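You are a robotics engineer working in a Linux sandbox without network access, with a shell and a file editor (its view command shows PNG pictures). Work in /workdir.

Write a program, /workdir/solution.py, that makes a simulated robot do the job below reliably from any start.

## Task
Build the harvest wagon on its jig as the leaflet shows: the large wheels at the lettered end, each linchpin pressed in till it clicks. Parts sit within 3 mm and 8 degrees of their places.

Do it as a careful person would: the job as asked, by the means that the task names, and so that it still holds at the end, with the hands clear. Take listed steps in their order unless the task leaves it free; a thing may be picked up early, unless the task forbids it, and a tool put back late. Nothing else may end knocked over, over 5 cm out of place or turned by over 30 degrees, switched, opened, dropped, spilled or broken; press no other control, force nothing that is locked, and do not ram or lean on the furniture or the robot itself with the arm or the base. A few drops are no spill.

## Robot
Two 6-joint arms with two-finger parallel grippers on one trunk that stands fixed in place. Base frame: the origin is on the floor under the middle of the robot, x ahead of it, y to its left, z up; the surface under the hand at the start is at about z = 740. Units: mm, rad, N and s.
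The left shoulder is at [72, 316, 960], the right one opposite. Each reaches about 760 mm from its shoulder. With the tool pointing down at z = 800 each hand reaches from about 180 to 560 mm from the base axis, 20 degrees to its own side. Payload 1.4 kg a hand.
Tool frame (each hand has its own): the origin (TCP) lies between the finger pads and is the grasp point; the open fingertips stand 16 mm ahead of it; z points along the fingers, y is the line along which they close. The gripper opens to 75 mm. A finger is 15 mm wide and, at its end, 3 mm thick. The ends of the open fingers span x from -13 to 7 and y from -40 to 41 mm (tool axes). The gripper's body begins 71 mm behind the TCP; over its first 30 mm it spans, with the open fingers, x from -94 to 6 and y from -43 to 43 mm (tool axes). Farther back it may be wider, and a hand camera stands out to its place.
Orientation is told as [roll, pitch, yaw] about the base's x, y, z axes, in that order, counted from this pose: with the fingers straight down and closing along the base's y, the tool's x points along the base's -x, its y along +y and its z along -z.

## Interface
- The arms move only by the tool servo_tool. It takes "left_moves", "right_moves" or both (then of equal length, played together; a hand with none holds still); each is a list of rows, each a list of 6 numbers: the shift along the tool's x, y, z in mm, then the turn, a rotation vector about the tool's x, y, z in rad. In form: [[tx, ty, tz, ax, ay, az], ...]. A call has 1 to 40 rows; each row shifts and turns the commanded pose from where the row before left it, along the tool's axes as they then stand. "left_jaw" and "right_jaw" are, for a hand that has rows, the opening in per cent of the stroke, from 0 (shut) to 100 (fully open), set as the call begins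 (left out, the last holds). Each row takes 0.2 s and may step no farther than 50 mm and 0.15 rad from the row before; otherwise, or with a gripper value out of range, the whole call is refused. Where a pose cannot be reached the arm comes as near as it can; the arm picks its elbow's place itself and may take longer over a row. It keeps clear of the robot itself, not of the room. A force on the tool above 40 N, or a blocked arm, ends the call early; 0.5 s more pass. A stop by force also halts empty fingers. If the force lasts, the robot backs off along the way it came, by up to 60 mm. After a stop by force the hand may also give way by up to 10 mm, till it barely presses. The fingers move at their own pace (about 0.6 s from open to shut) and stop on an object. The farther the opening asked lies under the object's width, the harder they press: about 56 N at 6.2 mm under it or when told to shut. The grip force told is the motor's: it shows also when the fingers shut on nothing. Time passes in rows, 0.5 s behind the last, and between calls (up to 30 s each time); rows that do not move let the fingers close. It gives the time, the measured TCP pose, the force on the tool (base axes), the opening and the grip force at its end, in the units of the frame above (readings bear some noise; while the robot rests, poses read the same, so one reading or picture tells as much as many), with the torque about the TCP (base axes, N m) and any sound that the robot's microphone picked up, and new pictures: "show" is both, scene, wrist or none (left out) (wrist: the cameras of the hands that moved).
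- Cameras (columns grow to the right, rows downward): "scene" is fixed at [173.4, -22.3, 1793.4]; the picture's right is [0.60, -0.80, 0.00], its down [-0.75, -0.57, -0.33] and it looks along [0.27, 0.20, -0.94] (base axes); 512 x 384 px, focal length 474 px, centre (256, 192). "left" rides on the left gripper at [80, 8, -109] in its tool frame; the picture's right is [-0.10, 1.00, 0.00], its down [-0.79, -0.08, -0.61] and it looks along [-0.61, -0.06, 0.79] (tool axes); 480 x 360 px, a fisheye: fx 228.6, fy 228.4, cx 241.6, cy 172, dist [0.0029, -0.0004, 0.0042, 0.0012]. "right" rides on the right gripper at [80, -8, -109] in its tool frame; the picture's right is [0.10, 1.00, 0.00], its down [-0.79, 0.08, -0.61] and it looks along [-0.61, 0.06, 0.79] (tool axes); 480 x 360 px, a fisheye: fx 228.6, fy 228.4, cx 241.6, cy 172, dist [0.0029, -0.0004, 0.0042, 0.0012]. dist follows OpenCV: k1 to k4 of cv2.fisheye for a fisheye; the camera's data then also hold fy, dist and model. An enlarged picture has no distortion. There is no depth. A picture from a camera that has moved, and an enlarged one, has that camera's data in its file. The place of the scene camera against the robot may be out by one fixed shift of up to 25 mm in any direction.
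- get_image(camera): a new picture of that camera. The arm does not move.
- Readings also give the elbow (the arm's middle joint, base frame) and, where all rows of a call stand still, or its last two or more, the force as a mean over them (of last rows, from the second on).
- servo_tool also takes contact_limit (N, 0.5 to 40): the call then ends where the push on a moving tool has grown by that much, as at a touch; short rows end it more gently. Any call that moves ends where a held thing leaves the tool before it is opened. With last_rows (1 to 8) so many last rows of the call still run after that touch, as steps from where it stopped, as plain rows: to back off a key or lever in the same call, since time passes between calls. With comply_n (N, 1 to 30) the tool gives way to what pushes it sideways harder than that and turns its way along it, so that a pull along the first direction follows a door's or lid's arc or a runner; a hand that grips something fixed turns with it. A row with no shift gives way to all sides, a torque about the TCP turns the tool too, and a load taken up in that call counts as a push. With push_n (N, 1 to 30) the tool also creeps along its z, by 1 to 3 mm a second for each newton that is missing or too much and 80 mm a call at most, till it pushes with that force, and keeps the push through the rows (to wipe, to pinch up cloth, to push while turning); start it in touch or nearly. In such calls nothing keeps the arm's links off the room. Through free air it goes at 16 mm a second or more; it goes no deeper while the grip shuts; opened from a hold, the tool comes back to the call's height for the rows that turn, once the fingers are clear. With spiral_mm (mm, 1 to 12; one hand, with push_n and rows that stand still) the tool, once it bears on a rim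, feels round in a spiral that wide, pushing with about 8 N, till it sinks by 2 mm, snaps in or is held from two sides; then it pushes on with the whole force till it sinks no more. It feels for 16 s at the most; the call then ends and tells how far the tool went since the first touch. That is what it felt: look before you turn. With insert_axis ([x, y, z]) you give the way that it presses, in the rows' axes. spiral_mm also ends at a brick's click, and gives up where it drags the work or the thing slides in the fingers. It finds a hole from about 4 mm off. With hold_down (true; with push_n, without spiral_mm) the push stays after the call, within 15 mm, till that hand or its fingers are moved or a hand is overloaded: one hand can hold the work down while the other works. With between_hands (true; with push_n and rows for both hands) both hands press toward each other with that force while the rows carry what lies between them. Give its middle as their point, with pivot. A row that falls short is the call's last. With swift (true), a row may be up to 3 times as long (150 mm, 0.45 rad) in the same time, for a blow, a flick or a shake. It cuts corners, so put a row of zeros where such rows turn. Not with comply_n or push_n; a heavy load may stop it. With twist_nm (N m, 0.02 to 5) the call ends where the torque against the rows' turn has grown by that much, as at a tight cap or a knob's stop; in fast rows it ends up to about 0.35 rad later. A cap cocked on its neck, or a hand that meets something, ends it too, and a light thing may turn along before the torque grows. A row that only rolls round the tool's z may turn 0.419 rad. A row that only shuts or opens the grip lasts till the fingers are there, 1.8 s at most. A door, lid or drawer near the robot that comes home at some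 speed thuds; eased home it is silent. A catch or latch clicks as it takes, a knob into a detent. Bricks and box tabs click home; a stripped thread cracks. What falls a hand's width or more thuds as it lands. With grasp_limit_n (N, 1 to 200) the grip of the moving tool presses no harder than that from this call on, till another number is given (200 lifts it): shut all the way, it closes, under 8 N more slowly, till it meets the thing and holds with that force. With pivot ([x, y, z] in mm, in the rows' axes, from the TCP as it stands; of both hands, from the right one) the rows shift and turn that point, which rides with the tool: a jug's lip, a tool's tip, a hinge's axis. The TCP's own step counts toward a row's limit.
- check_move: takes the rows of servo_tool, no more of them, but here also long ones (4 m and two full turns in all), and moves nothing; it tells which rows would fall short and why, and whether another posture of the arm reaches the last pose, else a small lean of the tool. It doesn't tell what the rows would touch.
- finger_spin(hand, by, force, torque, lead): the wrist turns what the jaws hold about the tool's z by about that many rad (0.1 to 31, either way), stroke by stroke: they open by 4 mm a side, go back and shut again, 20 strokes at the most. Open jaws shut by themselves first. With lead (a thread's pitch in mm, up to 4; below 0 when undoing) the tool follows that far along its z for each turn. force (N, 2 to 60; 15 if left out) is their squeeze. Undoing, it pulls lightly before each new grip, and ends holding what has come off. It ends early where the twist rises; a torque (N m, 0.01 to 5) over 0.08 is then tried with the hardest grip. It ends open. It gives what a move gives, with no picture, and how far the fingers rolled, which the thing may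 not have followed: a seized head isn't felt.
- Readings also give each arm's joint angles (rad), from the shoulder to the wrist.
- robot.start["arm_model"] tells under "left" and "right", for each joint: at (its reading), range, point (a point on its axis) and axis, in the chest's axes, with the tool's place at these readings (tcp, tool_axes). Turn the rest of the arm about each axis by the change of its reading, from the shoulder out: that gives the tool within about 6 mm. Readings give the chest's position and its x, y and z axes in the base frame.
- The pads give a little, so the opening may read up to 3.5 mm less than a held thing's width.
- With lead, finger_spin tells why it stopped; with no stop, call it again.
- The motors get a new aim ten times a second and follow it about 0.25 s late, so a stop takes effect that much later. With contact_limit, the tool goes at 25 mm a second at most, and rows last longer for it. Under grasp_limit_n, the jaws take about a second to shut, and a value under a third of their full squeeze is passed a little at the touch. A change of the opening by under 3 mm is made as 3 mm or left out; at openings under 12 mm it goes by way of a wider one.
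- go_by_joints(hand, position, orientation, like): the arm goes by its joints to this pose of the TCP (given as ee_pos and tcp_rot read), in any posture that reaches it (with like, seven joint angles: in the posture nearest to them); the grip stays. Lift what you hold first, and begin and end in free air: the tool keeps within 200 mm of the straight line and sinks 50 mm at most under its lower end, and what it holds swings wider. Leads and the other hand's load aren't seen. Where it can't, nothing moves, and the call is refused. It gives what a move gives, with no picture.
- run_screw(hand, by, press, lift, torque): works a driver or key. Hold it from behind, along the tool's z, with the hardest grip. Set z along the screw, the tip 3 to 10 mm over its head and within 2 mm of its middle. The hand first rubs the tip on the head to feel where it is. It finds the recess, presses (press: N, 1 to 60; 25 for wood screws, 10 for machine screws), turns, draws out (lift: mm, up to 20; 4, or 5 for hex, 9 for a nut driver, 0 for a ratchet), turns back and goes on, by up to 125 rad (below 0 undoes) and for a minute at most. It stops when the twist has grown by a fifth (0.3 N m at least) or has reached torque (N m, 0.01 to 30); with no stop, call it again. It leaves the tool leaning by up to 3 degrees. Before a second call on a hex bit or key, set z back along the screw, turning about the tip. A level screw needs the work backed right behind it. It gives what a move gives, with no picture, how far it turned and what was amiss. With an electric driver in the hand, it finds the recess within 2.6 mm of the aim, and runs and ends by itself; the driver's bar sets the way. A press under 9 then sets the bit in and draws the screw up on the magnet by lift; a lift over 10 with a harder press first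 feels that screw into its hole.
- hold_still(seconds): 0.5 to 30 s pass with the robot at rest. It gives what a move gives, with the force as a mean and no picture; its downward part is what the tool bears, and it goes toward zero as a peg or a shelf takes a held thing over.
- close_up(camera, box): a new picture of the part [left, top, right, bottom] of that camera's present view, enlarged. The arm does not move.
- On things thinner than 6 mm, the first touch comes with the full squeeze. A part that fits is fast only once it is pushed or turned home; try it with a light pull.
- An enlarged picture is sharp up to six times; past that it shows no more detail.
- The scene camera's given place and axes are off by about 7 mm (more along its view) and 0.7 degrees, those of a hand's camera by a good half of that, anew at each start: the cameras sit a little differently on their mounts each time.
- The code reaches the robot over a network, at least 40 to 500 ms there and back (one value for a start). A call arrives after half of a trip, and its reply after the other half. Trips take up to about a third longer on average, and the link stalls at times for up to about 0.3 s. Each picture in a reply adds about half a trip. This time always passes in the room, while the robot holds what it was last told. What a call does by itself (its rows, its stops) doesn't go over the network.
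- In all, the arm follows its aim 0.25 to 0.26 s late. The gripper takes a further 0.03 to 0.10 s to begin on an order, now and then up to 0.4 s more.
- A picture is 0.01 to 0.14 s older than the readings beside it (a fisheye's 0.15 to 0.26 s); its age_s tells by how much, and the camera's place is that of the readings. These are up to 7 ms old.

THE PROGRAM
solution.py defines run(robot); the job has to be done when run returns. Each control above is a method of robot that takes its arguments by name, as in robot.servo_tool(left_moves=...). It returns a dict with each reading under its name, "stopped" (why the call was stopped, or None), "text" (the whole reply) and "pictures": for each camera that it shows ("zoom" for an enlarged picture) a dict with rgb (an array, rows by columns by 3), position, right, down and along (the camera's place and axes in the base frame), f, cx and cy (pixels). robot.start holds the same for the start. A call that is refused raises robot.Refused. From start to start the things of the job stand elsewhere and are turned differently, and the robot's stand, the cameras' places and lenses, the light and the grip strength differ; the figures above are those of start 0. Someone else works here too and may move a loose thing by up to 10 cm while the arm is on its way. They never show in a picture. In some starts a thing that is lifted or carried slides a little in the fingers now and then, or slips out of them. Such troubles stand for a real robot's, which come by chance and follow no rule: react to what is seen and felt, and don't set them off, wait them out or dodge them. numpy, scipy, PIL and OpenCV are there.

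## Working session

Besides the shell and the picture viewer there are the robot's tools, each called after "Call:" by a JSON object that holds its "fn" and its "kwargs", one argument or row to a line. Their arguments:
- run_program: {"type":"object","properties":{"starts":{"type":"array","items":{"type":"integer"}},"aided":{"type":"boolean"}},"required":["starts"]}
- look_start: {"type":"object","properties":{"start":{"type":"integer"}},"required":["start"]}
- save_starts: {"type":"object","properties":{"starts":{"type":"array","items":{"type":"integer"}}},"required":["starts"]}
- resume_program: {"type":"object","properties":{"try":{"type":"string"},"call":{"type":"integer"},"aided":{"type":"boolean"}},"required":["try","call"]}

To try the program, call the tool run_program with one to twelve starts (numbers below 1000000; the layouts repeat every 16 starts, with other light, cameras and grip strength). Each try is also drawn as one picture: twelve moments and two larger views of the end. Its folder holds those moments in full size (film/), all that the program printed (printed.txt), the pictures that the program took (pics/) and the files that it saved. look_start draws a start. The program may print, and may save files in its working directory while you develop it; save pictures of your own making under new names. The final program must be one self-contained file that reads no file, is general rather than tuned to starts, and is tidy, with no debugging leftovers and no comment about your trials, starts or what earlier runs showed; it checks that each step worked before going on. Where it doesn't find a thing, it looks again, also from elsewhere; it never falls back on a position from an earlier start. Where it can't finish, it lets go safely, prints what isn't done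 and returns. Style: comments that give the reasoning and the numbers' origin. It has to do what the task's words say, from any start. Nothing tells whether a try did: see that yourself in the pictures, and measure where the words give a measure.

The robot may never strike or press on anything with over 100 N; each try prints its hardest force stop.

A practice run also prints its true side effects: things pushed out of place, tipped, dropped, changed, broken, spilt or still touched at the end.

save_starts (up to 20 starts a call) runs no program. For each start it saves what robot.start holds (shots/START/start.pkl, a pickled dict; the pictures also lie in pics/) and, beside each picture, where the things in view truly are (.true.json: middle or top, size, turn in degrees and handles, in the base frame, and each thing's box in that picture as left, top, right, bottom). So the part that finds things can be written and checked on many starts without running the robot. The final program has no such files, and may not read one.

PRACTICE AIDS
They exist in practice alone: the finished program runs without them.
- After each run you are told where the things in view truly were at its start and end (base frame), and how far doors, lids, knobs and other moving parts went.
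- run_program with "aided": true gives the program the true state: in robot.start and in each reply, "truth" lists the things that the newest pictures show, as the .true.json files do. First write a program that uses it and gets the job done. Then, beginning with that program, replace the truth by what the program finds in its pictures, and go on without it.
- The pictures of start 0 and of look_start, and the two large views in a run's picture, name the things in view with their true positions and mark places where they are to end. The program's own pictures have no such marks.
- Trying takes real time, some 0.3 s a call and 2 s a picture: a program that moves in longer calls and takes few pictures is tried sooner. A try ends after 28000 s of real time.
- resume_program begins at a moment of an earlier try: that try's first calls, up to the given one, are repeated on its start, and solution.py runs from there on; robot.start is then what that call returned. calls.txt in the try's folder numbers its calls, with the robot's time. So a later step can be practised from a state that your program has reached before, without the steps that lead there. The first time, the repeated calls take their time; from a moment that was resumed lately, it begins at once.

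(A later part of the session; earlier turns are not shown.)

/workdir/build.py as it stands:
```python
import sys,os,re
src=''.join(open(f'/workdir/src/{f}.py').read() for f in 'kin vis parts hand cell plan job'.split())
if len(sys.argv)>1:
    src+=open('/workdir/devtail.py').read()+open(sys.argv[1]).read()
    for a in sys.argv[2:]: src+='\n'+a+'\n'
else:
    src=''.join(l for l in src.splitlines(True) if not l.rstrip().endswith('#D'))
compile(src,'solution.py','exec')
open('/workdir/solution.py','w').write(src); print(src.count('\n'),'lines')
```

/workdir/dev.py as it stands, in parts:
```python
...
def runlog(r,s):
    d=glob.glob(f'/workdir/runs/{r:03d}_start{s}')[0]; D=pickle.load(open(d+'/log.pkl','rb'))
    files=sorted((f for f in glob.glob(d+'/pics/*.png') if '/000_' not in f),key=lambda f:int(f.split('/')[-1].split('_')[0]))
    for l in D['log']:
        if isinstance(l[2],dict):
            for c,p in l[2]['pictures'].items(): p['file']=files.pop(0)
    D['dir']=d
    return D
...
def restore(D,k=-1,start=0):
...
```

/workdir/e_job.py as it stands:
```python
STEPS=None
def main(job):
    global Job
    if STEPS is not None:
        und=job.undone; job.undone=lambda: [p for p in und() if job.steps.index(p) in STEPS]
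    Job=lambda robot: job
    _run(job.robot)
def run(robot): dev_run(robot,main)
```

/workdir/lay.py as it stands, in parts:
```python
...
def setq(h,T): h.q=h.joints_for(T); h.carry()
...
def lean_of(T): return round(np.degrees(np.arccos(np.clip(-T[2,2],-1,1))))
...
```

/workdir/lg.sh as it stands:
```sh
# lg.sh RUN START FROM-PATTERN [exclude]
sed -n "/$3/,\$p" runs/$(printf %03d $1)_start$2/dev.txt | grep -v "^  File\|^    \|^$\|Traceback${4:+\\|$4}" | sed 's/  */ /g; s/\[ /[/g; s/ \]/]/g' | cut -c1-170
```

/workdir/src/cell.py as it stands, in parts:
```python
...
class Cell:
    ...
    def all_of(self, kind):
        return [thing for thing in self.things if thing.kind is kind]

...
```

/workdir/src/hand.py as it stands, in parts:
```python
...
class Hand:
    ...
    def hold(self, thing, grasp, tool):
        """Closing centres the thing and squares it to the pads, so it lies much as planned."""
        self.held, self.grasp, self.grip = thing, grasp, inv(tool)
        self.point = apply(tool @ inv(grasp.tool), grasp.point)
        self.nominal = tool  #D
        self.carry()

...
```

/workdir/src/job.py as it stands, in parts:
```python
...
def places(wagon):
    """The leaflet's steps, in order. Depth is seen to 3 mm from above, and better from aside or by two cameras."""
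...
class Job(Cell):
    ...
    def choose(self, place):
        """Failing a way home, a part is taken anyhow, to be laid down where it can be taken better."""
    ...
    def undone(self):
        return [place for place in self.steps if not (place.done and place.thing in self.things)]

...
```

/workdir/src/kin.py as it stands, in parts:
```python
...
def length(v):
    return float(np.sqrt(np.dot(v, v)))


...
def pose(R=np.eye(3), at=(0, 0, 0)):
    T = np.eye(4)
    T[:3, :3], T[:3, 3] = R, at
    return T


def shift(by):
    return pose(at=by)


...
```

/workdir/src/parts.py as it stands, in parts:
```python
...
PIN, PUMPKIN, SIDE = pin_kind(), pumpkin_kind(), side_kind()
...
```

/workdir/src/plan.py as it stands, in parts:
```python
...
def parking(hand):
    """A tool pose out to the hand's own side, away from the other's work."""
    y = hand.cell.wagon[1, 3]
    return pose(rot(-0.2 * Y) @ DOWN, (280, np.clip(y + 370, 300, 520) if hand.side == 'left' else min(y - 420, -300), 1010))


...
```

```bash
cd /workdir; export OMP_NUM_THREADS=1; python3 build.py e_job.py; cat dev.py | sed -n 1,80p; cat t51.py; cat t50.py
```

```text
2275 lines
import pickle,glob,sys,time,json,os
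from mont import mont
for f in os.environ.get('MODS','kin vis parts hand cell plan job').split():
    if os.path.exists(f'/workdir/src/{f}.py'): exec(compile(open(f'/workdir/src/{f}.py').read(),f'/workdir/src/{f}.py','exec'))
np.set_printoptions(precision=2,suppress=True,linewidth=170)
def rundir(n): return glob.glob(f'/workdir/runs/{n:03d}_*')[0]
def load(n):
    d=rundir(n); L=pickle.load(open(d+'/log.pkl','rb'))
    return L
def shot(n): return pickle.load(open(f'/workdir/shots/{n}/start.pkl','rb'))
def draw(pic,bodies,others=(),k=1,im=None):
    if im is None: im=cv2.resize(pic.colour.astype(np.uint8)[:,:,::-1],None,fx=k,fy=k,interpolation=cv2.INTER_CUBIC).copy()
    l=Outline(pic,bodies[0],list(others),4.5/k)
    if len(l.points):
        l.match(l.pixels,2); r=np.abs(((l.found-l.pixels)*l.normal).sum(1))
        for (u,v),g in zip(l.pixels,(r<1.2)&(l.sure>.25)): cv2.circle(im,(int(((u+.5)*k-.5)*16),int(((v+.5)*k-.5)*16)),12,(255,80,0) if g else (255,0,255),-1,cv2.LINE_AA,4)
    return im
def runlog(r,s):
    d=glob.glob(f'/workdir/runs/{r:03d}_start{s}')[0]; D=pickle.load(open(d+'/log.pkl','rb'))
    files=sorted((f for f in glob.glob(d+'/pics/*.png') if '/000_' not in f),key=lambda f:int(f.split('/')[-1].split('_')[0]))
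    for l in D['log']:
        if isinstance(l[2],dict):
            for c,p in l[2]['pictures'].items(): p['file']=files.pop(0)
    D['dir']=d
    return D
def getpic(D,call,camera=None):
    p=dict(list(D['log'][call-1][2]['pictures'].values())[0]); p['rgb']=cv2.imread(p['file'])[:,:,::-1]
    return Picture(p,camera)
class FakeRobot:
    Refused=RuntimeError
    def __init__(s,n): s.start=shot(n%16)
def restore(D,k=-1,start=0):
    S=D['snaps'][k][1] if isinstance(k,int) else [s for t,s in D['snaps'] if t==k][0]
    c=Job(FakeRobot(start)); c.wagon,c.base=S['wagon'],S['base']; c.scene=Eye(c.robot,'scene',S['scene'])
    c.leaflet=[(Shape([Solid(p)]),np.eye(4)) for p in S['leaflet']]; K={k.name:k for k in NEEDED}
    for name,P,m in S['things']: t=Thing(K[name],P); t.mounted=m; c.things.append(t)
    for h,d in zip(c.hands,S['hands']):
        for a in ('errors','seat','trim','q','aim','lead','opening','grip'): setattr(h,a,d[a])
        if d['held'] is not None:
            h.held=c.things[d['held']]; G=h.held.kind.grasps
            h.grasp=G[d['grasp']] if 'grasp' in d else min(G,key=lambda g:min(np.abs(A@g.tool-inv(h.grip)).sum() for A in h.held.kind.alike))
            h.point=apply(inv(h.grip)@inv(h.grasp.tool),h.grasp.point); h.nominal=inv(h.grip)
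    return c
def say(*a): print(*a)
DEV={}
from lay import *
D=runlog(40,135); ks=[i for i,(t,S) in enumerate(D['snaps']) if t=='trouble']
for k in ks:
    c=restore(D,k,135); c.steps=places(c.wagon); place=c.steps[7]; giver,taker=c.hands
    th=giver.held; p=Plan(c,th,place); G,grasp,tool=next(filter(None,(p.meeting(giver,giver.grasp,giver.grip,n+1) for n in range(2))))
    print('giver at',giver.tool[:3,3],'G',G[:3,3],lean_of(giver.tool),lean_of(G),'taker',taker.tool[:3,3],taker.opening,taker.q)
    T=backed(th.pose@tool); goal=taker.joints_for(T); sp=Space(taker); op=max(taker.opening,grasp.opening)
    print(' goal',goal,room(goal),'clear',sp.clearance(goal,op),sp.clearance(taker.q,op),sp.route(goal,op,TIGHT) is not None)
    A=aside(taker,T); print(' aside',taker.joints_for(A),[round(sp.clearance(q,op)) for q in np.linspace(goal,taker.joints_for(A),6)],[round(sp.clearance(q,op)) for q in np.linspace(taker.joints_for(A),taker.q,10)])
from dev import *
import re
for r,s in ((40,129),(40,131),(40,133),(39,130),(39,132),(39,128)):
    D=runlog(r,s); txt=open(D['dir']+'/dev.txt').read().split('\n')
    W=[S for t,S in D['snaps'] if t=='prep'][0]['wagon']; steps=places(W); cur=None; out=[]
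    for n,l in enumerate(txt):
        m=re.match(r'\[(\d+) ',l)
        if not m: continue
        call=int(m.group(1))
        if '=====' in l: name=l.split('===== ')[1]; cur=next(p for p in steps if p.name==name); stroke=False
        if ' stroke ' in l: stroke=True
        if 'pick ' in l: stroke=False
        if 'look_at' in l and stroke and ('SMALL' in l or 'LARGE' in l):
            pl=cur.wheel or cur; p=getpic(D,call,D['cams'][call]); wheel=(pl.kind.shape,pl.pose)
            # wheel and wagon fitted apart in the same picture, the depth being held
            f=Fit([p],[(WAGON,W)],[wheel],pl.pose[:3,3],(3,3,3,.01,.01,.01),search=4,rounds=(8,5,3,1.5)); p.camera=inv(f.motion)@p.camera
            g=Fit([p],[wheel],[(WAGON,W)],pl.pose[:3,3],(.3,5,.3,.02,.02,.02),W[:3,:3],search=8,rounds=(8,5,3,1.5))
            out.append(f"{pl.name[:9]}@{call} released {(pl.pose-g.motion@pl.pose)[:3,3]@pl.way:.1f} ({f.count},{g.agreement:.1f})")
        if 'wheel short' in l: out.append(f"{cur.name[:9]}@{call} CHECK {l.split()[-1]}")
    print(r,s); print('   '+'\n   '.join(sorted(out,key=lambda o:(o[:9],int(o.split('@')[1].split()[0])))))
```

```bash
cd /workdir; export OMP_NUM_THREADS=1; cat > t52.py <<'E'
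from lay import *
def mock(c):
    def take(th,h,g,tool,op): setq(h,th.pose@tool); h.hold(th,g,tool); print('  slide',end=' ')
    def creep(h): return lambda poses,step: setq(h,poses[-1])
    def let_go(h): h.held=None; setq(h,parking(h))
    c.take,c.let_go,c.look_at,c.review=take,let_go,lambda *a:None,lambda **a:None; c.steps=places(c.wagon)
    for h in c.hands: h.creep=creep(h); h.held=None; setq(h,parking(h)); h.opening=75
    for pl in c.steps:
        m=[t for t in c.all_of(pl.kind) if t.mounted and length((t.pose-pl.pose)[:3,3])<10]
        if m: pl.thing,pl.done=m[0],True
if sys.argv[1]=='a':
    c=restore(runlog(40,142),'end',142); mock(c); print([p.name for p in c.undone()]); t=time.time()
    P,pick=c.choose(c.steps[7]); print(pick[0],pick[1].side,time.time()-t)
else:
  D=runlog(40,136)
  for dx in (6,12):
    c=restore(D,7,136); mock(c); print([p.name for p in c.undone()]); t=time.time()
    p=c.all_of(PUMPKIN)[0]; p.pose=shift(dx*X)@p.pose; print(p.centre)
    try: P,pick=c.choose(c.steps[8]); print(pick[0],pick[1].side,lean_of(p.pose@pick[3]),time.time()-t)
    except Trouble as e: print(e,time.time()-t)
E
(timeout 500 python3 t52.py a > v/a.txt 2>&1 &) ; timeout 500 python3 t52.py b; cat v/a.txt; grep -n "PUMPKIN = " -B22 -A8 src/parts.py
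```

```text
['front right linchpin', 'pumpkin', 'left stake side', 'right stake side']
[738.14  33.83 766.7 ]
drag rack [-20.     0.     0.     0.     0.    -0.35]
  slide 4.76316998038639 left 67 44.018256425857544
['front right linchpin', 'pumpkin', 'left stake side', 'right stake side']
[744.14  33.83 766.7 ]
drag rack [-28.28 -28.28   0.     0.     0.     0.35]
  slide 4.825074172713686 left 67 71.79074811935425
['front right linchpin', 'pumpkin', 'left stake side', 'right stake side']
drag rack [20.  0.  0.  0.  0.  0.]
  slide 6.105592238896294 left 30.472301959991455
```

```bash
cd /workdir; mkdir -p old/v7; cp -r src old/v7/; python3 build.py e_job.py
```

```text
2275 lines
```

Call:
{"fn": "run_program", "kwargs": {
  "starts": [149,152,158,154,155,157]
}}

```text
start 149: the program ran to its end; ended at 1573 s after 696 calls; force stops 0; side effects: none; picture: runs/041_start149/film.png
truly, at the start (base frame, mm): large wheel middle [359.0, 349.0, 775.0], turned 178.0 degrees; small wheel middle [469.0, 344.0, 769.0], turned -3.0 degrees; stake side middle [419.0, 407.0, 769.0], turned -92.0 degrees; large wheel middle [467.0, 16.0, 775.0], turned -173.0 degrees; small wheel middle [576.0, 30.0, 769.0], turned 7.0 degrees; stake side middle [532.0, -36.0, 769.0], turned -83.0 degrees; wagon pumpkin middle [728.0, 71.0, 766.0], turned 176.0 degrees; linchpin middle [321.0, 200.0, 745.0], turned 77.0 degrees; linchpin middle [447.0, 291.0, 745.0], turned -178.0 degrees; linchpin middle [305.0, 151.0, 745.0], turned 103.0 degrees; linchpin middle [387.0, 15.0, 745.0], turned 13.0 degrees; brown kit box right front ear middle [369.0, -371.0, 741.0], turned to -0.0 degrees (shut 90.0, open 0.0); brown kit box right side middle [369.0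, -478.0, 741.0], turned to 0.0 degrees (shut 90.0, open 0.0); linchpin block middle [370.0, 170.0, 748.0], turned -90.0 degrees; wheel rack middle [418.0, 377.0, 748.0], turned -92.0 degrees; brown kit box front wall middle [480.0, -373.0, 741.0], turned to -0.0 degrees (shut 90.0, open 0.0)
truly, at the end (base frame, mm): large wheel middle [467.0, 229.0, 775.0], turned 0.0 degrees; stake side middle [529.0, 207.0, 821.0], turned -90.0 degrees; large wheel middle [467.0, 113.0, 775.0], turned 180.0 degrees; small wheel middle [591.0, 113.0, 770.0], turned 0.0 degrees; stake side middle [528.0, 133.0, 821.0], turned -90.0 degrees; wagon pumpkin middle [529.0, 171.0, 834.0], turned 176.0 degrees; linchpin middle [591.0, 94.0, 776.0], turned 144.0 degrees; linchpin middle [467.0, 94.0, 782.0], turned 27.0 degrees; linchpin middle [467.0, 247.0, 783.0], turned 121.0 degrees; wheel rack middle [418.0, 376.0, 748.0], turned -92.0 degrees; brown kit box right side middle [369.0, -478.0, 741.0], turned to 0.0 degrees (shut 90.0, open 0.0); brown kit box right back ear middle [369.0, -584.0, 741.0], turned to 0.0 degrees (shut 90.0, open 0.0); brown kit box right front ear middle [369.0, -371.0, 741.0], turned to -0.0 degrees (shut 90.0, open 0.0); brown kit box right lid wing middle [379.0, -688.0, 741.0], turned to 0.0 degrees (shut 90.0, open 0.0); brown kit box middle [480.0, -478.0, 741.0], turned 180.0 degrees
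truly, parts that move: brown kit box right front ear turns from 90 (shut) to 0 (open) degrees: -0 at the start, -0 to -0 on the way, -0 at the end; brown kit box right side turns from 90 (shut) to 0 (open) degrees: 0 at the start, 0 to 0 on the way, 0 at the end; brown kit box front wall turns from 90 (shut) to 0 (open) degrees: -0 at the start, -0 to -0 on the way, -0 at the end; brown kit box wall top turns from 90 (shut) to 0 (open) degrees: -0 at the start, -0 to -0 on the way, -0 at the end; brown kit box inner wall turns from 90 (shut) to 0 (open) degrees: 0 at the start, 0 to 0 on the way, 0 at the end; brown kit box right back ear turns from 90 (shut) to 0 (open) degrees: 0 at the start, 0 to 0 on the way, 0 at the end; brown kit box right lid wing turns from 90 (shut) to 0 (open) degrees: 0 at the start, 0 to 0 on the way, 0 at the end
rear left linchpin: the linchpin is not where it was
rear left linchpin: the fingers missed the linchpin
front right wheel: the fingers missed the small wheel
The wagon is built.

start 152: the program ran to its end; ended at 1488 s after 702 calls; force stops 0; side effects: none; picture: runs/041_start152/film.png
truly, at the start (base frame, mm): large wheel middle [412.0, 443.0, 775.0], turned -160.0 degrees; small wheel middle [515.0, 481.0, 769.0], turned 20.0 degrees; stake side middle [445.0, 519.0, 769.0], turned -70.0 degrees; large wheel middle [447.0, 87.0, 775.0], turned -168.0 degrees; small wheel middle [554.0, 110.0, 769.0], turned 12.0 degrees; stake side middle [516.0, 41.0, 769.0], turned -78.0 degrees; wagon pumpkin middle [729.0, 36.0, 766.0], turned 10.0 degrees; linchpin middle [331.0, 284.0, 745.0], turned -42.0 degrees; linchpin middle [335.0, 380.0, 745.0], turned 164.0 degrees; linchpin middle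 [410.0, 290.0, 745.0], turned 90.0 degrees; linchpin middle [342.0, 152.0, 745.0], turned 94.0 degrees; brown kit box right front ear middle [369.0, -271.0, 741.0], turned to -0.0 degrees (shut 90.0, open 0.0); brown kit box right side middle [369.0, -378.0, 741.0], turned to 0.0 degrees (shut 90.0, open 0.0); brown kit box front wall middle [480.0, -273.0, 741.0], turned to -0.0 degrees (shut 90.0, open 0.0); brown kit box wall top middle [480.0, -245.0, 741.0], turned to -0.0 degrees (shut 90.0, open 0.0); brown kit box middle [480.0, -378.0, 741.0], turned 180.0 degrees
truly, at the end (base frame, mm): large wheel middle [468.0, 330.0, 775.0], turned 179.0 degrees; small wheel middle [592.0, 326.0, 769.0], turned -1.0 degrees; stake side middle [446.0, 519.0, 769.0], turned -70.0 degrees; large wheel middle [467.0, 212.0, 775.0], turned 179.0 degrees; small wheel middle [593.0, 351.0, 770.0], turned -179.0 degrees; stake side middle [516.0, 41.0, 769.0], turned -78.0 degrees; wagon pumpkin middle [729.0, 36.0, 766.0], turned 10.0 degrees; linchpin middle [331.0, 284.0, 745.0], turned -42.0 degrees; linchpin middle [335.0, 380.0, 745.0], turned 164.0 degrees; linchpin middle [467.0, 194.0, 782.0], turned -155.0 degrees; linchpin middle [469.0, 347.0, 782.0], turned 163.0 degrees; brown kit box right side middle [369.0, -378.0, 741.0], turned to 0.0 degrees (shut 90.0, open 0.0); brown kit box right front ear middle [369.0, -271.0, 741.0], turned to -0.0 degrees (shut 90.0, open 0.0); wheel rack middle [456.0, 490.0, 748.0], turned -70.0 degrees; brown kit box right back ear middle [370.0, -484.0, 741.0], turned to 0.0 degrees (shut 90.0, open 0.0); brown kit box front wall middle [480.0, -273.0, 741.0], turned to -0.0 degrees (shut 90.0, open 0.0)
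truly, parts that move: brown kit box right front ear turns from 90 (shut) to 0 (open) degrees: -0 at the start, -0 to -0 on the way, -0 at the end; brown kit box right side turns from 90 (shut) to 0 (open) degrees: 0 at the start, 0 to 0 on the way, 0 at the end; brown kit box front wall turns from 90 (shut) to 0 (open) degrees: -0 at the start, -0 to -0 on the way, -0 at the end; brown kit box wall top turns from 90 (shut) to 0 (open) degrees: -0 at the start, -0 to -0 on the way, -0 at the end; brown kit box right back ear turns from 90 (shut) to 0 (open) degrees: 0 at the start, 0 to 0 on the way, 0 at the end; brown kit box inner wall turns from 90 (shut) to 0 (open) degrees: 0 at the start, 0 to 0 on the way, 0 at the end
front left wheel: the small wheel is not where it was
front left wheel: the small wheel is not where it was
front left wheel: the fingers missed the small wheel
front left wheel: the front left wheel is not home
front left wheel: the front left wheel is not home
front left wheel: the front left wheel is not home
front left wheel: the front left wheel is not home
front left wheel: the front left wheel is not home
gave up on the front left wheel
Not done: front left wheel, front right wheel, front left linchpin, front right linchpin, pumpkin, left stake side, right stake side

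start 158: the program ran to its end; ended at 1622 s after 692 calls; force stops 0; side effects: none; picture: runs/041_start158/film.png
truly, at the start (base frame, mm): large wheel middle [450.0, 352.0, 775.0], turned -164.0 degrees; small wheel middle [556.0, 382.0, 769.0], turned 16.0 degrees; stake side middle [489.0, 425.0, 769.0], turned -74.0 degrees; large wheel middle [620.0, 10.0, 775.0], turned 158.0 degrees; small wheel middle [722.0, -30.0, 769.0], turned -21.0 degrees; stake side middle [652.0, -67.0, 769.0], turned -112.0 degrees; wagon pumpkin middle [418.0, -26.0, 766.0], turned 136.0 degrees; linchpin middle [396.0, 275.0, 745.0], turned -82.0 degrees; linchpin middle [448.0, 47.0, 745.0], turned -86.0 degrees; linchpin middle [398.0, 62.0, 745.0], turned 44.0 degrees; brown kit box right front ear middle [419.0, -371.0, 741.0], turned to -0.0 degrees (shut 90.0, open 0.0); brown kit box right side middle [419.0, -478.0, 741.0], turned to 0.0 degrees (shut 90.0, open 0.0); brown kit box front wall middle [530.0, -373.0, 741.0], turned to -0.0 degrees (shut 90.0, open 0.0); brown kit box wall top middle [530.0, -345.0, 741.0], turned to -0.0 degrees (shut 90.0, open 0.0); brown kit box right back ear middle [420.0, -584.0, 741.0], turned to 0.0 degrees (shut 90.0, open 0.0); brown kit box inner wall middle [530.0, -318.0, 741.0], turned to 0.0 degrees (shut 90.0, open 0.0)
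truly, at the end (base frame, mm): large wheel middle [517.0, 230.0, 775.0], turned 0.0 degrees; small wheel middle [642.0, 229.0, 769.0], turned 0.0 degrees; stake side middle [579.0, 207.0, 821.0], turned -90.0 degrees; large wheel middle [517.0, 112.0, 775.0], turned 180.0 degrees; small wheel middle [641.0, 112.0, 769.0], turned 0.0 degrees; stake side middle [579.0, 133.0, 821.0], turned -91.0 degrees; wagon pumpkin middle [579.0, 170.0, 834.0], turned 142.0 degrees; linchpin middle [641.0, 93.0, 776.0], turned -113.0 degrees; linchpin middle [642.0, 246.0, 776.0], turned 135.0 degrees; linchpin middle [517.0, 94.0, 782.0], turned 152.0 degrees; linchpin middle [518.0, 247.0, 782.0], turned 133.0 degrees; brown kit box right front ear middle [419.0, -371.0, 741.0], turned to -0.0 degrees (shut 90.0, open 0.0); brown kit box right side middle [419.0, -478.0, 741.0], turned to 0.0 degrees (shut 90.0, open 0.0); wheel rack middle [498.0, 396.0, 748.0], turned -74.0 degrees; brown kit box inner wall middle [530.0, -318.0, 741.0], turned to 0.0 degrees (shut 90.0, open 0.0); brown kit box wall top middle [530.0, -345.0, 741.0], turned to -0.0 degrees (shut 90.0, open 0.0)
truly, parts that move: brown kit box right front ear turns from 90 (shut) to 0 (open) degrees: -0 at the start, -0 to -0 on the way, -0 at the end; brown kit box right side turns from 90 (shut) to 0 (open) degrees: 0 at the start, 0 to 0 on the way, 0 at the end; brown kit box front wall turns from 90 (shut) to 0 (open) degrees: -0 at the start, -0 to -0 on the way, -0 at the end; brown kit box wall top turns from 90 (shut) to 0 (open) degrees: -0 at the start, -0 to -0 on the way, -0 at the end; brown kit box right back ear turns from 90 (shut) to 0 (open) degrees: 0 at the start, 0 to 0 on the way,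 0 at the end; brown kit box inner wall turns from 90 (shut) to 0 (open) degrees: 0 at the start, 0 to 0 on the way, 0 at the end; brown kit box left front ear turns from 90 (shut) to 0 (open) degrees: -0 at the start, -0 to -0 on the way, -0 at the end
The wagon is built.

start 154: the program ran to its end; ended at 1445 s after 663 calls; force stops 0; side effects: none; picture: runs/041_start154/film.png
truly, at the start (base frame, mm): large wheel middle [429.0, 314.0, 775.0], turned -169.0 degrees; small wheel middle [537.0, 335.0, 769.0], turned 11.0 degrees; stake side middle [475.0, 384.0, 769.0], turned -79.0 degrees; large wheel middle [326.0, -37.0, 775.0], turned -179.0 degrees; small wheel middle [436.0, -35.0, 769.0], turned 1.0 degrees; stake side middle [385.0, -96.0, 769.0], turned -89.0 degrees; wagon pumpkin middle [441.0, -204.0, 766.0], turned -84.0 degrees; linchpin middle [357.0, 167.0, 745.0], turned -54.0 degrees; linchpin middle [383.0, 235.0, 745.0], turned -25.0 degrees; linchpin middle [261.0, 110.0, 745.0], turned -128.0 degrees; linchpin middle [267.0, 51.0, 745.0], turned 92.0 degrees; brown kit box right front ear middle [319.0, -421.0, 741.0], turned to -0.0 degrees (shut 90.0, open 0.0); brown kit box wall top middle [430.0, -395.0, 741.0], turned to -0.0 degrees (shut 90.0, open 0.0); brown kit box right side middle [319.0, -528.0, 741.0], turned to 0.0 degrees (shut 90.0, open 0.0); brown kit box front wall middle [430.0, -423.0, 741.0], turned to -0.0 degrees (shut 90.0, open 0.0); brown kit box inner wall middle [430.0, -368.0, 741.0], turned to 0.0 degrees (shut 90.0, open 0.0)
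truly, at the end (base frame, mm): large wheel middle [419.0, 178.0, 775.0], turned -180.0 degrees; small wheel middle [542.0, 179.0, 769.0], turned 0.0 degrees; stake side middle [481.0, 157.0, 821.0], turned -90.0 degrees; large wheel middle [419.0, 61.0, 776.0], turned -180.0 degrees; small wheel middle [543.0, 61.0, 769.0], turned 0.0 degrees; stake side middle [481.0, 83.0, 821.0], turned -90.0 degrees; wagon pumpkin middle [481.0, 120.0, 834.0], turned -7.0 degrees; linchpin middle [419.0, 43.0, 782.0], turned -49.0 degrees; linchpin middle [543.0, 196.0, 776.0], turned 104.0 degrees; linchpin middle [543.0, 43.0, 776.0], turned -29.0 degrees; linchpin middle [419.0, 196.0, 782.0], turned -63.0 degrees; brown kit box right front ear middle [319.0, -421.0, 741.0], turned to -0.0 degrees (shut 90.0, open 0.0); brown kit box inner wall middle [430.0, -368.0, 741.0], turned to 0.0 degrees (shut 90.0, open 0.0); brown kit box wall top middle [430.0, -395.0, 741.0], turned to -0.0 degrees (shut 90.0, open 0.0); brown kit box front wall middle [430.0, -423.0, 741.0], turned to -0.0 degrees (shut 90.0, open 0.0); brown kit box right side middle [319.0, -528.0, 741.0], turned to 0.0 degrees (shut 90.0, open 0.0)
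truly, parts that move: brown kit box right front ear turns from 90 (shut) to 0 (open) degrees: -0 at the start, -0 to -0 on the way, -0 at the end; brown kit box wall top turns from 90 (shut) to 0 (open) degrees: -0 at the start, -0 to -0 on the way, -0 at the end; brown kit box right side turns from 90 (shut) to 0 (open) degrees: 0 at the start, 0 to 0 on the way, 0 at the end; brown kit box front wall turns from 90 (shut) to 0 (open) degrees: -0 at the start, -0 to -0 on the way, -0 at the end; brown kit box inner wall turns from 90 (shut) to 0 (open) degrees: 0 at the start, 0 to 0 on the way, 0 at the end; brown kit box left front ear turns from 90 (shut) to 0 (open) degrees: -0 at the start, -0 to -0 on the way, -0 at the end
rear left linchpin: the rear left wheel has slid out
The wagon is built.

start 155: the program ran to its end; ended at 1103 s after 622 calls; force stops 0; side effects: none; picture: runs/041_start155/film.png
truly, at the start (base frame, mm): large wheel middle [376.0, 319.0, 775.0], turned -171.0 degrees; small wheel middle [485.0, 335.0, 769.0], turned 8.0 degrees; stake side middle [425.0, 387.0, 769.0], turned -82.0 degrees; large wheel middle [454.0, -6.0, 775.0], turned 160.0 degrees; small wheel middle [558.0, -44.0, 769.0], turned -20.0 degrees; stake side middle [488.0, -82.0, 769.0], turned -110.0 degrees; wagon pumpkin middle [695.0, 20.0, 766.0], turned 164.0 degrees; linchpin middle [334.0, 199.0, 745.0], turned 43.0 degrees; linchpin middle [381.0, 237.0, 757.0], turned -89.0 degrees; linchpin middle [382.0, 149.0, 757.0], turned -89.0 degrees; linchpin middle [321.0, 53.0, 745.0], turned 56.0 degrees; brown kit box right front ear middle [369.0, -371.0, 741.0], turned to -0.0 degrees (shut 90.0, open 0.0); linchpin block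 middle [382.0, 171.0, 748.0], turned -89.0 degrees; brown kit box right side middle [369.0, -478.0, 741.0], turned to 0.0 degrees (shut 90.0, open 0.0); wheel rack middle [429.0, 357.0, 748.0], turned -82.0 degrees; brown kit box front wall middle [480.0, -373.0, 741.0], turned to -0.0 degrees (shut 90.0, open 0.0)
truly, at the end (base frame, mm): large wheel middle [466.0, 229.0, 775.0], turned 0.0 degrees; small wheel middle [590.0, 229.0, 769.0], turned 0.0 degrees; stake side middle [425.0, 387.0, 769.0], turned -82.0 degrees; large wheel middle [466.0, 112.0, 775.0], turned 0.0 degrees; small wheel middle [590.0, 112.0, 769.0], turned 0.0 degrees; stake side middle [488.0, -82.0, 769.0], turned -110.0 degrees; wagon pumpkin middle [695.0, 20.0, 766.0], turned 164.0 degrees; linchpin middle [634.0, 101.0, 745.0], turned -85.0 degrees; linchpin middle [466.0, 247.0, 782.0], turned -12.0 degrees; linchpin middle [466.0, 94.0, 782.0], turned -50.0 degrees; linchpin middle [590.0, 247.0, 776.0], turned 97.0 degrees; brown kit box right front ear middle [369.0, -371.0, 741.0], turned to -0.0 degrees (shut 90.0, open 0.0); brown kit box right side middle [369.0, -478.0, 741.0], turned to 0.0 degrees (shut 90.0, open 0.0); brown kit box inner wall middle [480.0, -318.0, 741.0], turned to 0.0 degrees (shut 90.0, open 0.0); brown kit box wall top middle [480.0, -345.0, 741.0], turned to -0.0 degrees (shut 90.0, open 0.0); wheel rack middle [429.0, 357.0, 748.0], turned -82.0 degrees
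truly, parts that move: brown kit box right front ear turns from 90 (shut) to 0 (open) degrees: -0 at the start, -0 to -0 on the way, -0 at the end; brown kit box right side turns from 90 (shut) to 0 (open) degrees: 0 at the start, 0 to 0 on the way, 0 at the end; brown kit box front wall turns from 90 (shut) to 0 (open) degrees: -0 at the start, -0 to -0 on the way, -0 at the end; brown kit box wall top turns from 90 (shut) to 0 (open) degrees: -0 at the start, -0 to -0 on the way, -0 at the end; brown kit box inner wall turns from 90 (shut) to 0 (open) degrees: 0 at the start, 0 to 0 on the way, 0 at the end; brown kit box left front ear turns from 90 (shut) to 0 (open) degrees: -0 at the start, -0 to -0 on the way, -0 at the end
front right linchpin: the right arm cannot reach that far
front right linchpin: no linchpin can be found and reached
front right linchpin: no linchpin can be found and reached
front right linchpin: no linchpin can be found and reached
front right linchpin: no linchpin can be found and reached
front right linchpin: no linchpin can be found and reached
front right linchpin: no linchpin can be found and reached
front right linchpin: no linchpin can be found and reached
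gave up on the front right linchpin
Not done: front right linchpin, pumpkin, left stake side, right stake side

start 157: the program ran to its end; ended at 1771 s after 739 calls; force stops 0; side effects: none; picture: runs/041_start157/film.png
truly, at the start (base frame, mm): large wheel middle [432.0, 192.0, 775.0], turned -179.0 degrees; small wheel middle [542.0, 195.0, 769.0], turned 1.0 degrees; stake side middle [489.0, 254.0, 769.0], turned -89.0 degrees; large wheel middle [301.0, -115.0, 775.0], turned -159.0 degrees; small wheel middle [404.0, -76.0, 769.0], turned 21.0 degrees; stake side middle [377.0, -150.0, 769.0], turned -69.0 degrees; wagon pumpkin middle [631.0, -167.0, 766.0], turned 178.0 degrees; linchpin middle [229.0, 79.0, 745.0], turned -67.0 degrees; linchpin middle [240.0, 283.0, 745.0], turned 131.0 degrees; linchpin middle [225.0, 27.0, 745.0], turned -72.0 degrees; linchpin middle [298.0, 55.0, 757.0], turned -85.0 degrees; wheel rack middle [366.0, -122.0, 748.0], turned -69.0 degrees; linchpin block middle [292.0, 121.0, 748.0], turned -85.0 degrees; wagon bed middle [458.0, 70.0, 805.0], turned -90.0 degrees; wheel rack middle [489.0, 224.0, 748.0], turned -89.0 degrees; wagon leaflet middle [742.0, 166.0, 873.0], turned -80.0 degrees
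truly, at the end (base frame, mm): large wheel middle [369.0, 128.0, 775.0], turned -180.0 degrees; small wheel middle [493.0, 129.0, 769.0], turned -180.0 degrees; stake side middle [431.0, 107.0, 821.0], turned -89.0 degrees; large wheel middle [370.0, 11.0, 775.0], turned -180.0 degrees; small wheel middle [494.0, 11.0, 769.0], turned 0.0 degrees; stake side middle [432.0, 32.0, 821.0], turned -90.0 degrees; wagon pumpkin middle [432.0, 69.0, 834.0], turned -153.0 degrees; linchpin middle [494.0, -6.0, 776.0], turned 28.0 degrees; linchpin middle [493.0, 147.0, 776.0], turned 28.0 degrees; linchpin middle [370.0, -7.0, 782.0], turned 53.0 degrees; linchpin middle [369.0, 146.0, 782.0], turned 112.0 degrees; brown kit box inner wall middle [380.0, -418.0, 741.0], turned to 0.0 degrees (shut 90.0, open 0.0); brown kit box right front ear middle [269.0, -471.0, 741.0], turned to -0.0 degrees (shut 90.0, open 0.0); brown kit box wall top middle [380.0, -445.0, 741.0], turned to -0.0 degrees (shut 90.0, open 0.0); brown kit box front wall middle [380.0, -473.0, 741.0], turned to -0.0 degrees (shut 90.0, open 0.0); brown kit box right side middle [269.0, -578.0, 741.0], turned to 0.0 degrees (shut 90.0, open 0.0)
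truly, parts that move: brown kit box inner wall turns from 90 (shut) to 0 (open) degrees: 0 at the start, 0 to 0 on the way, 0 at the end; brown kit box right front ear turns from 90 (shut) to 0 (open) degrees: -0 at the start, -0 to -0 on the way, -0 at the end; brown kit box wall top turns from 90 (shut) to 0 (open) degrees: -0 at the start, -0 to -0 on the way, -0 at the end; brown kit box front wall turns from 90 (shut) to 0 (open) degrees: -0 at the start, -0 to -0 on the way, -0 at the end; brown kit box right side turns from 90 (shut) to 0 (open) degrees: 0 at the start, 0 to 0 on the way, 0 at the end; brown kit box left front ear turns from 90 (shut) to 0 (open) degrees: -0 at the start, -0 to -0 on the way, -0 at the end
front right linchpin: the linchpin is not where it was
The wagon is built.
```

```bash
cd /workdir; bash lg.sh 41 152 '===== front left wheel' | cut -c1-220 | head -150
```

```text
[283 663s] ===== front left wheel
[283 663s] pick small wheel [517.37 505.79 767.56] left lean 6.0 [0. 0. 0.] 43.8
[286 673s] fit SMALL look_at pics [286] agree 0.97 n 264/288 move [-0.06 0.26 1.93] [-0.32 -0.03 -0.1] sd [0.13 0.2 0.47]
[287 678s] settle [-0.63 -0.91 -2.35] lead [-1.1 0.4 -3.1 1.3 3.2 1.2]
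[288 682s] settle [0.93 0.13 0.86] lead [-1.4 0.5 -2.3 1.5 2.7 1.]
[289 682s] fit SMALL look_at pics [289] agree 0.98 n 256/277 move [0.15 -0.53 0.37] [-0.09 0. -0.02] sd [0.12 0.2 0.39]
[290 686s] settle [0.19 -0.47 0.8] lead [-1.4 0.6 -0.9 -0.2 3.6 0.7]
[290 686s] at [-0.51 0.11 -0.8 0. -0. -0.]
[291 688s] opening 42.7 43.8
[293 689s] fit SMALL check_grip pics [293] agree 0.97 n 227/250 move [-0.22 0.83 -0.95] [0.04 0.05 0.08] sd [0.13 0.25 0.43]
[293 689s] grip [0.86 -0.02 10.95] [0.04 0.07 -0.07]
[293 689s] insert front left wheel left lean 15.0 q [-0.15 1.03 1.12 0.77 1.54 1.45]
[297 701s] fit WAGON look_in pics [296, 297] agree 0.96 n 440/483 move [-0.5 -0.02 0.57] [0.22 0.09 -0.34] sd [0.1 0.15 0.3]
[297 701s] fit SMALL check_grip pics [297] agree 1.00 n 246/251 move [-0.05 -0.12 0.21] [0.09 -0.01 -0.02] sd [0.15 0.26 0.4]
[297 701s] grip [0.99 -0.03 10.72] [0.04 -0.02 -0.03]
[298 707s] settle [1.48 1.31 1.83] lead [-0.9 0.4 1.8 -1.1 3.3 1.3]
[299 712s] settle [-0.35 -0.24 -0.62] lead [-0.9 -0.2 2.3 -1.9 3.6 0.6]
[301 712s] fit WAGON look_in pics [300, 301] agree 0.95 n 437/483 move [-0.06 0.26 -0.29] [-0.11 0. 0.03] sd [0.1 0.16 0.26]
[301 712s] fit SMALL check_grip pics [301] agree 1.00 n 225/226 move [0.01 0.03 -0.06] [-0.04 -0.05 0.03] sd [0.15 0.27 0.41]
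[301 712s] grip [0.96 -0.02 10.78] [0.09 0.02 -0.07]
[301 712s] miss [-0.25 0. -0.35] short 45.73 tilt [-0.04 0.09 0.11]
[302 720s] miss [0.76 -0. -0.16] short 34.69 tilt [0.41 -0.15 0.41]
[304 720s] fit WAGON look_in pics [303, 304] agree 0.95 n 442/491 move [0.51 -2.63 0.16] [0.02 0.04 -0.47] sd [0.09 0.15 0.21]
[304 720s] fit SMALL check_grip pics [304] agree 1.00 n 232/234 move [0.02 0. 0.01] [-0. -0.03 -0.] sd [0.15 0.27 0.4]
[304 720s] grip [0.96 -0.04 10.78] [0.12 0.02 -0.07]
[304 720s] miss [0.28 -0. -0.31] short 37.32 tilt [0.4 -0.21 0.88]
[305 726s] stroke 4 [0.2 1.1 0.4] [0. -0.1 0.8]
[307 726s] fit WAGON look_in pics [306, 307] agree 0.85 n 275/375 move [-0.57 0.8 0.] [0.04 -0.11 0.01] sd [0.12 0.17 0.16]
[307 726s] fit SMALL check_grip pics [307] agree 1.00 n 43/43 move [0. -0.04 -0.04] [-0.47 -0.01 -0.14] sd [0.57 1.5 1.42]
[307 726s] grip [1. -0.03 10.82] [0.14 0.51 -0.05]
[307 726s] miss [0.07 -0. 0.92] short -0.91 tilt [-0.74 0.2 0.02]
[307 726s] miss [0.07 -0. 0.92] short -0.91 tilt [-0.74 0.2 0.02]
[310 731s] fit SMALL look_at pics [310] agree 0.42 n 23/55 move [1.67 -0.95 0.] [-0.01 0. 0.66] sd [2.48 1.83 2.82]
[310 731s] TROUBLE front left wheel the small wheel is not where it was
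[319 747s] fit WAGON sight_wagon pics [319] agree 0.92 n 423/508 move [-1.55 -0. -0.1] [-0. 0.01 -0.51] sd [0.42 0.35 1.02]
[320 747s] review rack 0.64 0.32 250 367 [-2.81 -0.1 0.65 0. -0.01 -0.]
[321 747s] review rack 0.97 0.69 310 316 [-2.36 -1.56 0.57 0.01 -0.02 -0.02]
[322 747s] review pin block 0.94 0.61 300 315 [-0.59 -1.7 0.38 0. 0.01 -0.01]
[323 747s] review stake side 0.95 0.68 145 170 [2.83 0.55 0.07 -0. 0. -0.]
[324 747s] review small wheel 0.93 0.6 102 109 [2.61 0.1 0.09 -0. -0. -0.]
[325 747s] review stake side 0.83 0.44 303 523 [2.26 1.31 -0.08 -0. 0.01 0.01]
[326 747s] review pumpkin 0.93 0.73 117 129 [-0.02 -0.04 0.18 -0. 0. -0.]
[327 747s] review linchpin 0.86 0.7 54 68 [0.02 -0. 0. 0. 0. 0.]
[328 747s] review linchpin 0.87 0.74 57 70 [-0.01 -0.02 0. -0. -0. 0.]
[329 747s] review small wheel 0.0 0.0 0 122 [0. 0.01 0. 0. -0. 0.]
[343 747s] search -150 140 ['small wheel']
[353 781s] search -150 -140 ['small wheel']
[364 808s] search -150 280 ['small wheel']
[378 851s] search -150 -320 ['small wheel']
[395 890s] search 0 140 ['small wheel']
[400 893s] pick small wheel [594.27 350.95 768.4] left lean 37.0 [0. 0. 0.] 43.8
[404 912s] fit SMALL look_at pics [404] agree 0.80 n 134/170 move [-1.78 1.7 2.23] [-0.39 0.04 -0.32] sd [0.32 0.14 0.62]
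[405 917s] settle [-0.61 -0.12 -1.09] lead [-0.8 -1.5 3.4 -3.1 3.9 1.6]
[406 917s] fit SMALL look_at pics [406] agree 0.80 n 189/234 move [-0.12 0.26 -0.24] [0.08 0.15 0.03] sd [0.27 0.13 0.54]
[407 920s] settle [-0.75 -0.58 -0.28] lead [-1.1 -0.8 1.5 -2.5 3.9 2.1]
[407 920s] at [0.53 0.8 0.27 -0. 0. 0.]
[408 922s] opening 42.8 43.8
[410 924s] fit SMALL check_grip pics [410] agree 0.58 n 77/140 move [0.12 0.19 0.01] [0.67 -0.03 0.68] sd [0.64 0.17 1.2]
[410 924s] grip [-0.18 -0.12 9.94] [0.2 -0.88 -0.32]
[410 924s] insert front left wheel left lean 42.0 q [-0.31 1.14 1.18 0.55 0.9 1.23]
[414 931s] fit WAGON look_in pics [413, 414] agree 0.92 n 418/556 move [-0.27 1.13 0.83] [0.4 -0.38 0.38] sd [0.16 0.13 0.29]
[414 931s] fit SMALL check_grip pics [414] agree 0.79 n 106/137 move [0.06 -1.09 -0.12] [0.11 0. -0.58] sd [0.71 0.16 1.16]
[414 931s] grip [0.68 -0.13 10.62] [-0.09 -0.69 0.16]
[415 937s] settle [1.13 -0.51 3.25] lead [-1.3 0.6 2.4 -3.1 5.8 1.6]
[416 941s] settle [1.26 -0.19 2.58] lead [-1.5 2.4 1.4 -1. 6.9 1.6]
[418 941s] fit WAGON look_in pics [417, 418] agree 0.94 n 362/469 move [-0.3 0.66 -0.03] [-0.11 0.26 0.04] sd [0.2 0.14 0.28]
[418 941s] fit SMALL check_grip pics [418] agree 0.82 n 100/126 move [0.09 0.03 -0.11] [-0.18 0.01 0.12] sd [0.77 0.19 1.22]
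[418 941s] grip [0.59 -0.15 10.72] [0. -0.59 -0.01]
[418 941s] miss [1.65 -0.01 2.55] short 45.39 tilt [-0.05 -0.77 -0.]
[419 950s] miss [3.34 -0.02 0.44] short 36.83 tilt [1. -0.61 0.48]
[421 950s] fit WAGON look_in pics [420, 421] agree 0.95 n 368/449 move [0.72 -3.5 0.32] [-0.19 0.1 -0.94] sd [0.21 0.12 0.29]
[421 950s] fit SMALL check_grip pics [421] agree 0.75 n 96/128 move [0.05 -0.01 0.03] [0.21 0.01 0.12] sd [0.7 0.19 1.1]
[421 950s] grip [0.59 -0.21 10.72] [-0.01 -0.84 -0.]
[421 950s] miss [2.68 -0.01 0.11] short 40.37 tilt [1.41 -0.69 1.54]
[421 950s] NOT IN
[423 957s] settle [1.74 -0.2 2.6] lead [-1.7 2.9 3.3 -0.8 8.3 1.8]
[424 962s] settle [1.28 -0.06 2.64] lead [-2. 6. -0. 3.4 8.9 0.4]
[426 962s] fit WAGON look_in pics [425, 426] agree 0.94 n 390/506 move [-0.06 2.22 -0.08] [0.06 0.09 0.29] sd [0.2 0.13 0.27]
[426 962s] fit SMALL check_grip pics [426] agree 0.69 n 92/138 move [0.14 0.01 -0.13] [-0.34 0.01 -0.35] sd [0.77 0.21 1.22]
[426 962s] grip [0.49 -0.26 10.88] [-0.08 -0.37 0.11]
[426 962s] miss [1.46 -0.01 2.65] short 43.93 tilt [-0.34 -0.59 -0.53]
[427 971s] miss [1.46 -0.01 -0.02] short 36.8 tilt [0.94 -0.66 0.45]
[429 971s] fit WAGON look_in pics [428, 429] agree 0.95 n 381/492 move [0.22 -2.54 0.01] [-0.14 0.08 -0.48] sd [0.22 0.13 0.3]
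[429 971s] fit SMALL check_grip pics [429] agree 0.69 n 86/127 move [-0.09 -0.03 0.25] [0.18 -0. 0.41] sd [0.73 0.19 1.16]
[429 971s] grip [0.64 -0.31 10.66] [0.05 -0.73 -0.12]
[429 971s] miss [1.23 -0.01 0.19] short 39.32 tilt [1.26 -0.74 1.33]
[430 977s] stroke 4 [-0.4 6.6 2.4] [0.8 -0.1 -0.6]
[432 977s] fit WAGON look_in pics [431, 432] agree 0.95 n 566/651 move [-0.19 -1.69 -1.5] [-0.67 -0.07 -0.3] sd [0.15 0.13 0.27]
[432 977s] fit SMALL check_grip pics [432] agree 0.90 n 147/166 move [-0.42 0.98 0.64] [2.57 0.05 1.5] sd [0.46 0.17 0.71]
[432 977s] grip [0.12 -0.27 9.54] [0.05 -3.7 -0.13]
[432 977s] miss [0.15 -0. 0.05] short 30.34 tilt [5.4 0.08 4.46]
[432 977s] miss [0.15 -0. 0.05] short 30.34 tilt [5.4 0.08 4.46]
[433 983s] stroke 8 [-1.6 0.1 1.6] [-0.3 -0.9 -0.6]
[435 983s] fit WAGON look_in pics [434, 435] agree 0.91 n 790/882 move [-0.43 2.86 0.02] [0.22 -0.03 0.34] sd [0.14 0.07 0.21]
[435 983s] fit SMALL check_grip pics [435] agree 0.77 n 104/138 move [-0.62 0.94 0.87] [-2.48 0.04 -1.05] sd [0.57 0.18 0.95]
[435 983s] grip [-0.07 -0.16 8.14] [0.19 -1.02 -0.4]
[435 983s] miss [-0.99 0.01 1.96] short -0.4 tilt [-2.42 0.6 -1.04]
[438 988s] fit SMALL look_at pics [438] agree 0.17 n 36/208 move [-0.16 3.2 0.22] [0.44 0.01 0.59] sd [0.58 0.36 0.87]
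[438 988s] TROUBLE front left wheel the small wheel is not where it was
[468 1046s] fit WAGON sight_wagon pics [468] agree 0.91 n 414/508 move [-0.66 -0.21 0.12] [-0. -0.01 0.07] sd [0.43 0.35 1.03]
[469 1046s] review rack 0.68 0.33 266 373 [-0.05 -0.1 0.39 0. -0.01 -0.]
[470 1046s] review rack 0.98 0.69 308 313 [0.35 -0.62 0.14 -0. -0. -0.01]
[471 1046s] review pin block 0.94 0.61 300 314 [-0.11 -0.03 0.34 0. 0. 0.]
[472 1046s] review stake side 0.95 0.69 136 156 [0.2 0.18 -0.02 -0. 0. -0.]
[473 1046s] review small wheel 0.9 0.58 99 110 [-0.14 0.04 0.01 -0. -0. 0.]
[474 1046s] review stake side 0.8 0.43 284 516 [0.03 0.02 -0.12 -0. 0.01 0.]
[475 1046s] review pumpkin 0.94 0.73 125 135 [-0.13 0.01 0.18 -0. 0. -0.]
[476 1046s] review linchpin 0.85 0.7 53 68 [-0.01 -0. 0. 0. 0. -0.]
[477 1046s] review linchpin 0.86 0.72 56 70 [0. 0.03 0. -0. 0. -0.]
[481 1046s] pick small wheel [554.06 133. 770.03] right lean 45.0 [16.9 0. 0.] 8.8
[485 1071s] fit SMALL look_at pics [485] agree 0.85 n 166/197 move [-0.68 -1.34 -0.43] [-0.17 -0.02 -0.08] sd [1.08 0.29 0.4]
[486 1076s] settle [0.11 1.73 1.79] lead [-0. -2.7 3.3 -1.9 0.4 0.7]
[487 1081s] settle [-0.63 -0.71 -1.5] lead [0.2 -3.2 3.3 -3.1 1.1 0.4]
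[488 1081s] fit SMALL look_at pics [488] agree 0.71 n 67/96 move [1.13 -0.21 0.24] [-0.23 -0.05 -0.26] sd [1.35 0.36 0.51]
[489 1084s] settle [-2.81 2.97 9.22] lead [-2.3 2.3 5.5 -10.8 0.2 0.4]
[490 1087s] settle [-2.61 3.07 9.4] lead [-4.7 7.1 9.4 -19.9 -0.3 1.6]
[490 1087s] at [-5.31 3.55 -7.99 -0. 0. -0.01]
[491 1089s] opening 0.0 8.8
[491 1089s] TROUBLE front left wheel the fingers missed the small wheel
[496 1101s] fit WAGON sight_wagon pics [496] agree 0.93 n 394/480 move [-0.62 -0.17 0.01] [-0. -0.01 0.07] sd [0.43 0.35 1.04]
[497 1101s] review rack 0.71 0.35 276 375 [0.86 0.35 0.19 0. -0. -0.]
[498 1101s] review rack 0.98 0.69 308 313 [0. -0.12 0.09 -0. -0. -0.]
[499 1101s] review pin block 0.98 0.64 312 316 [-0.1 -0.19 0.36 0. 0. 0.]
[500 1101s] review stake side 0.97 0.69 140 160 [-0.04 0.04 -0.02 -0. 0. -0.]
[501 1101s] review small wheel 0.93 0.59 98 105 [-0.71 1.58 0.02 0. 0. 0.02]
[502 1101s] review stake side 0.81 0.44 282 512 [-0.06 0.06 -0.04 0. 0. 0.]
[503 1101s] review pumpkin 0.94 0.73 122 132 [-0.13 -0.02 0.19 0. 0. 0.]
[504 1101s] review linchpin 0.84 0.69 53 68 [0.02 0.02 0. 0. 0. 0.]
[505 1101s] review linchpin 0.88 0.75 59 71 [0.01 -0. -0. -0. -0. 0.]
[506 1101s] review small wheel 0.95 0.84 103 109 [-0. -0. -0.02 -0. 0. -0.]
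[506 1101s] pick small wheel [554.7 133.28 770.15] right lean 45.0 [16.9 0. 0.] 8.8
[509 1120s] fit SMALL look_at pics [509] agree 0.82 n 141/174 move [0.13 -1.89 -0.74] [-0.02 0.04 -0.2] sd [1.05 0.3 0.41]
[510 1125s] settle [0.64 -4.2 -10.27] lead [-2.5 3.2 3.6 -12.4 0.7 1.4]
[511 1130s] settle [0.78 -1.24 -5.72] lead [-1.4 0.5 0.5 -6.4 1.9 1.3]
[512 1130s] fit SMALL look_at pics [512] agree 0.70 n 58/85 move [0.22 0.39 0.24] [-0.11 -0.02 0.3] sd [1.66 0.6 0.59]
[513 1134s] settle [0.87 -0.25 -0.23] lead [-1.2 -0.3 1.5 -6. 0.8 0.7]
[513 1134s] at [-0.4 -0.44 0.72 0. -0. 0.]
[514 1135s] opening 8.3 8.8
[516 1137s] fit SMALL check_grip pics [516] agree 1.00 n 117/117 move [-0.66 -0.11 -2.09] [-1.09 3.89 0.14] sd [1.31 0.36 0.95]
[516 1137s] grip [1.95 0.05 12.] [0.04 4.03 -0.25]
[516 1137s] hand over [397.1 -8.24 883.89] leans [np.float64(67.0), np.float64(65.0)] [0. 0. 0.] 43.8
[519 1150s] fit SMALL check_grip pics [519] agree 0.72 n 104/159 move [0.06 0.33 -0.1] [-0.15 -0.02 0.09] sd [0.82 0.88 0.67]
[519 1150s] grip [1.85 0.07 12.34] [-0.08 4.06 -0.36]
[522 1159s] fit SMALL line_up pics [522] agree 0.56 n 68/141 move [0.72 0.13 0.46] [-0.04 0.24 0.02] sd [0.31 2.11 0.34]
[523 1164s] settle [-0.18 1.32 -5.31] lead [-1.6 3. -1. 4.5 5.9 -1.7]
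[524 1169s] settle [-0.57 0.99 -2.9] lead [-1.5 3.6 -5.3 8.9 3.6 -4.2]
[525 1169s] fit SMALL line_up pics [525] agree 0.54 n 78/163 move [-0.53 -0.99 -0.29] [-0. 0.04 -0.] sd [0.41 2.09 0.31]
[526 1174s] settle [-0.41 0.14 0.29] lead [-1.7 3.9 -4.6 6.7 2.4 -4.3]
[527 1174s] fit SMALL line_up pics [527] agree 0.67 n 86/149 move [-0.06 1.23 -0.01] [0.02 0.17 -0.03] sd [0.33 1.34 0.21]
[528 1177s] settle [-0.34 -0.2 -1.01] lead [-1.8 4. -6.7 10.1 2.5 -6.6]
```

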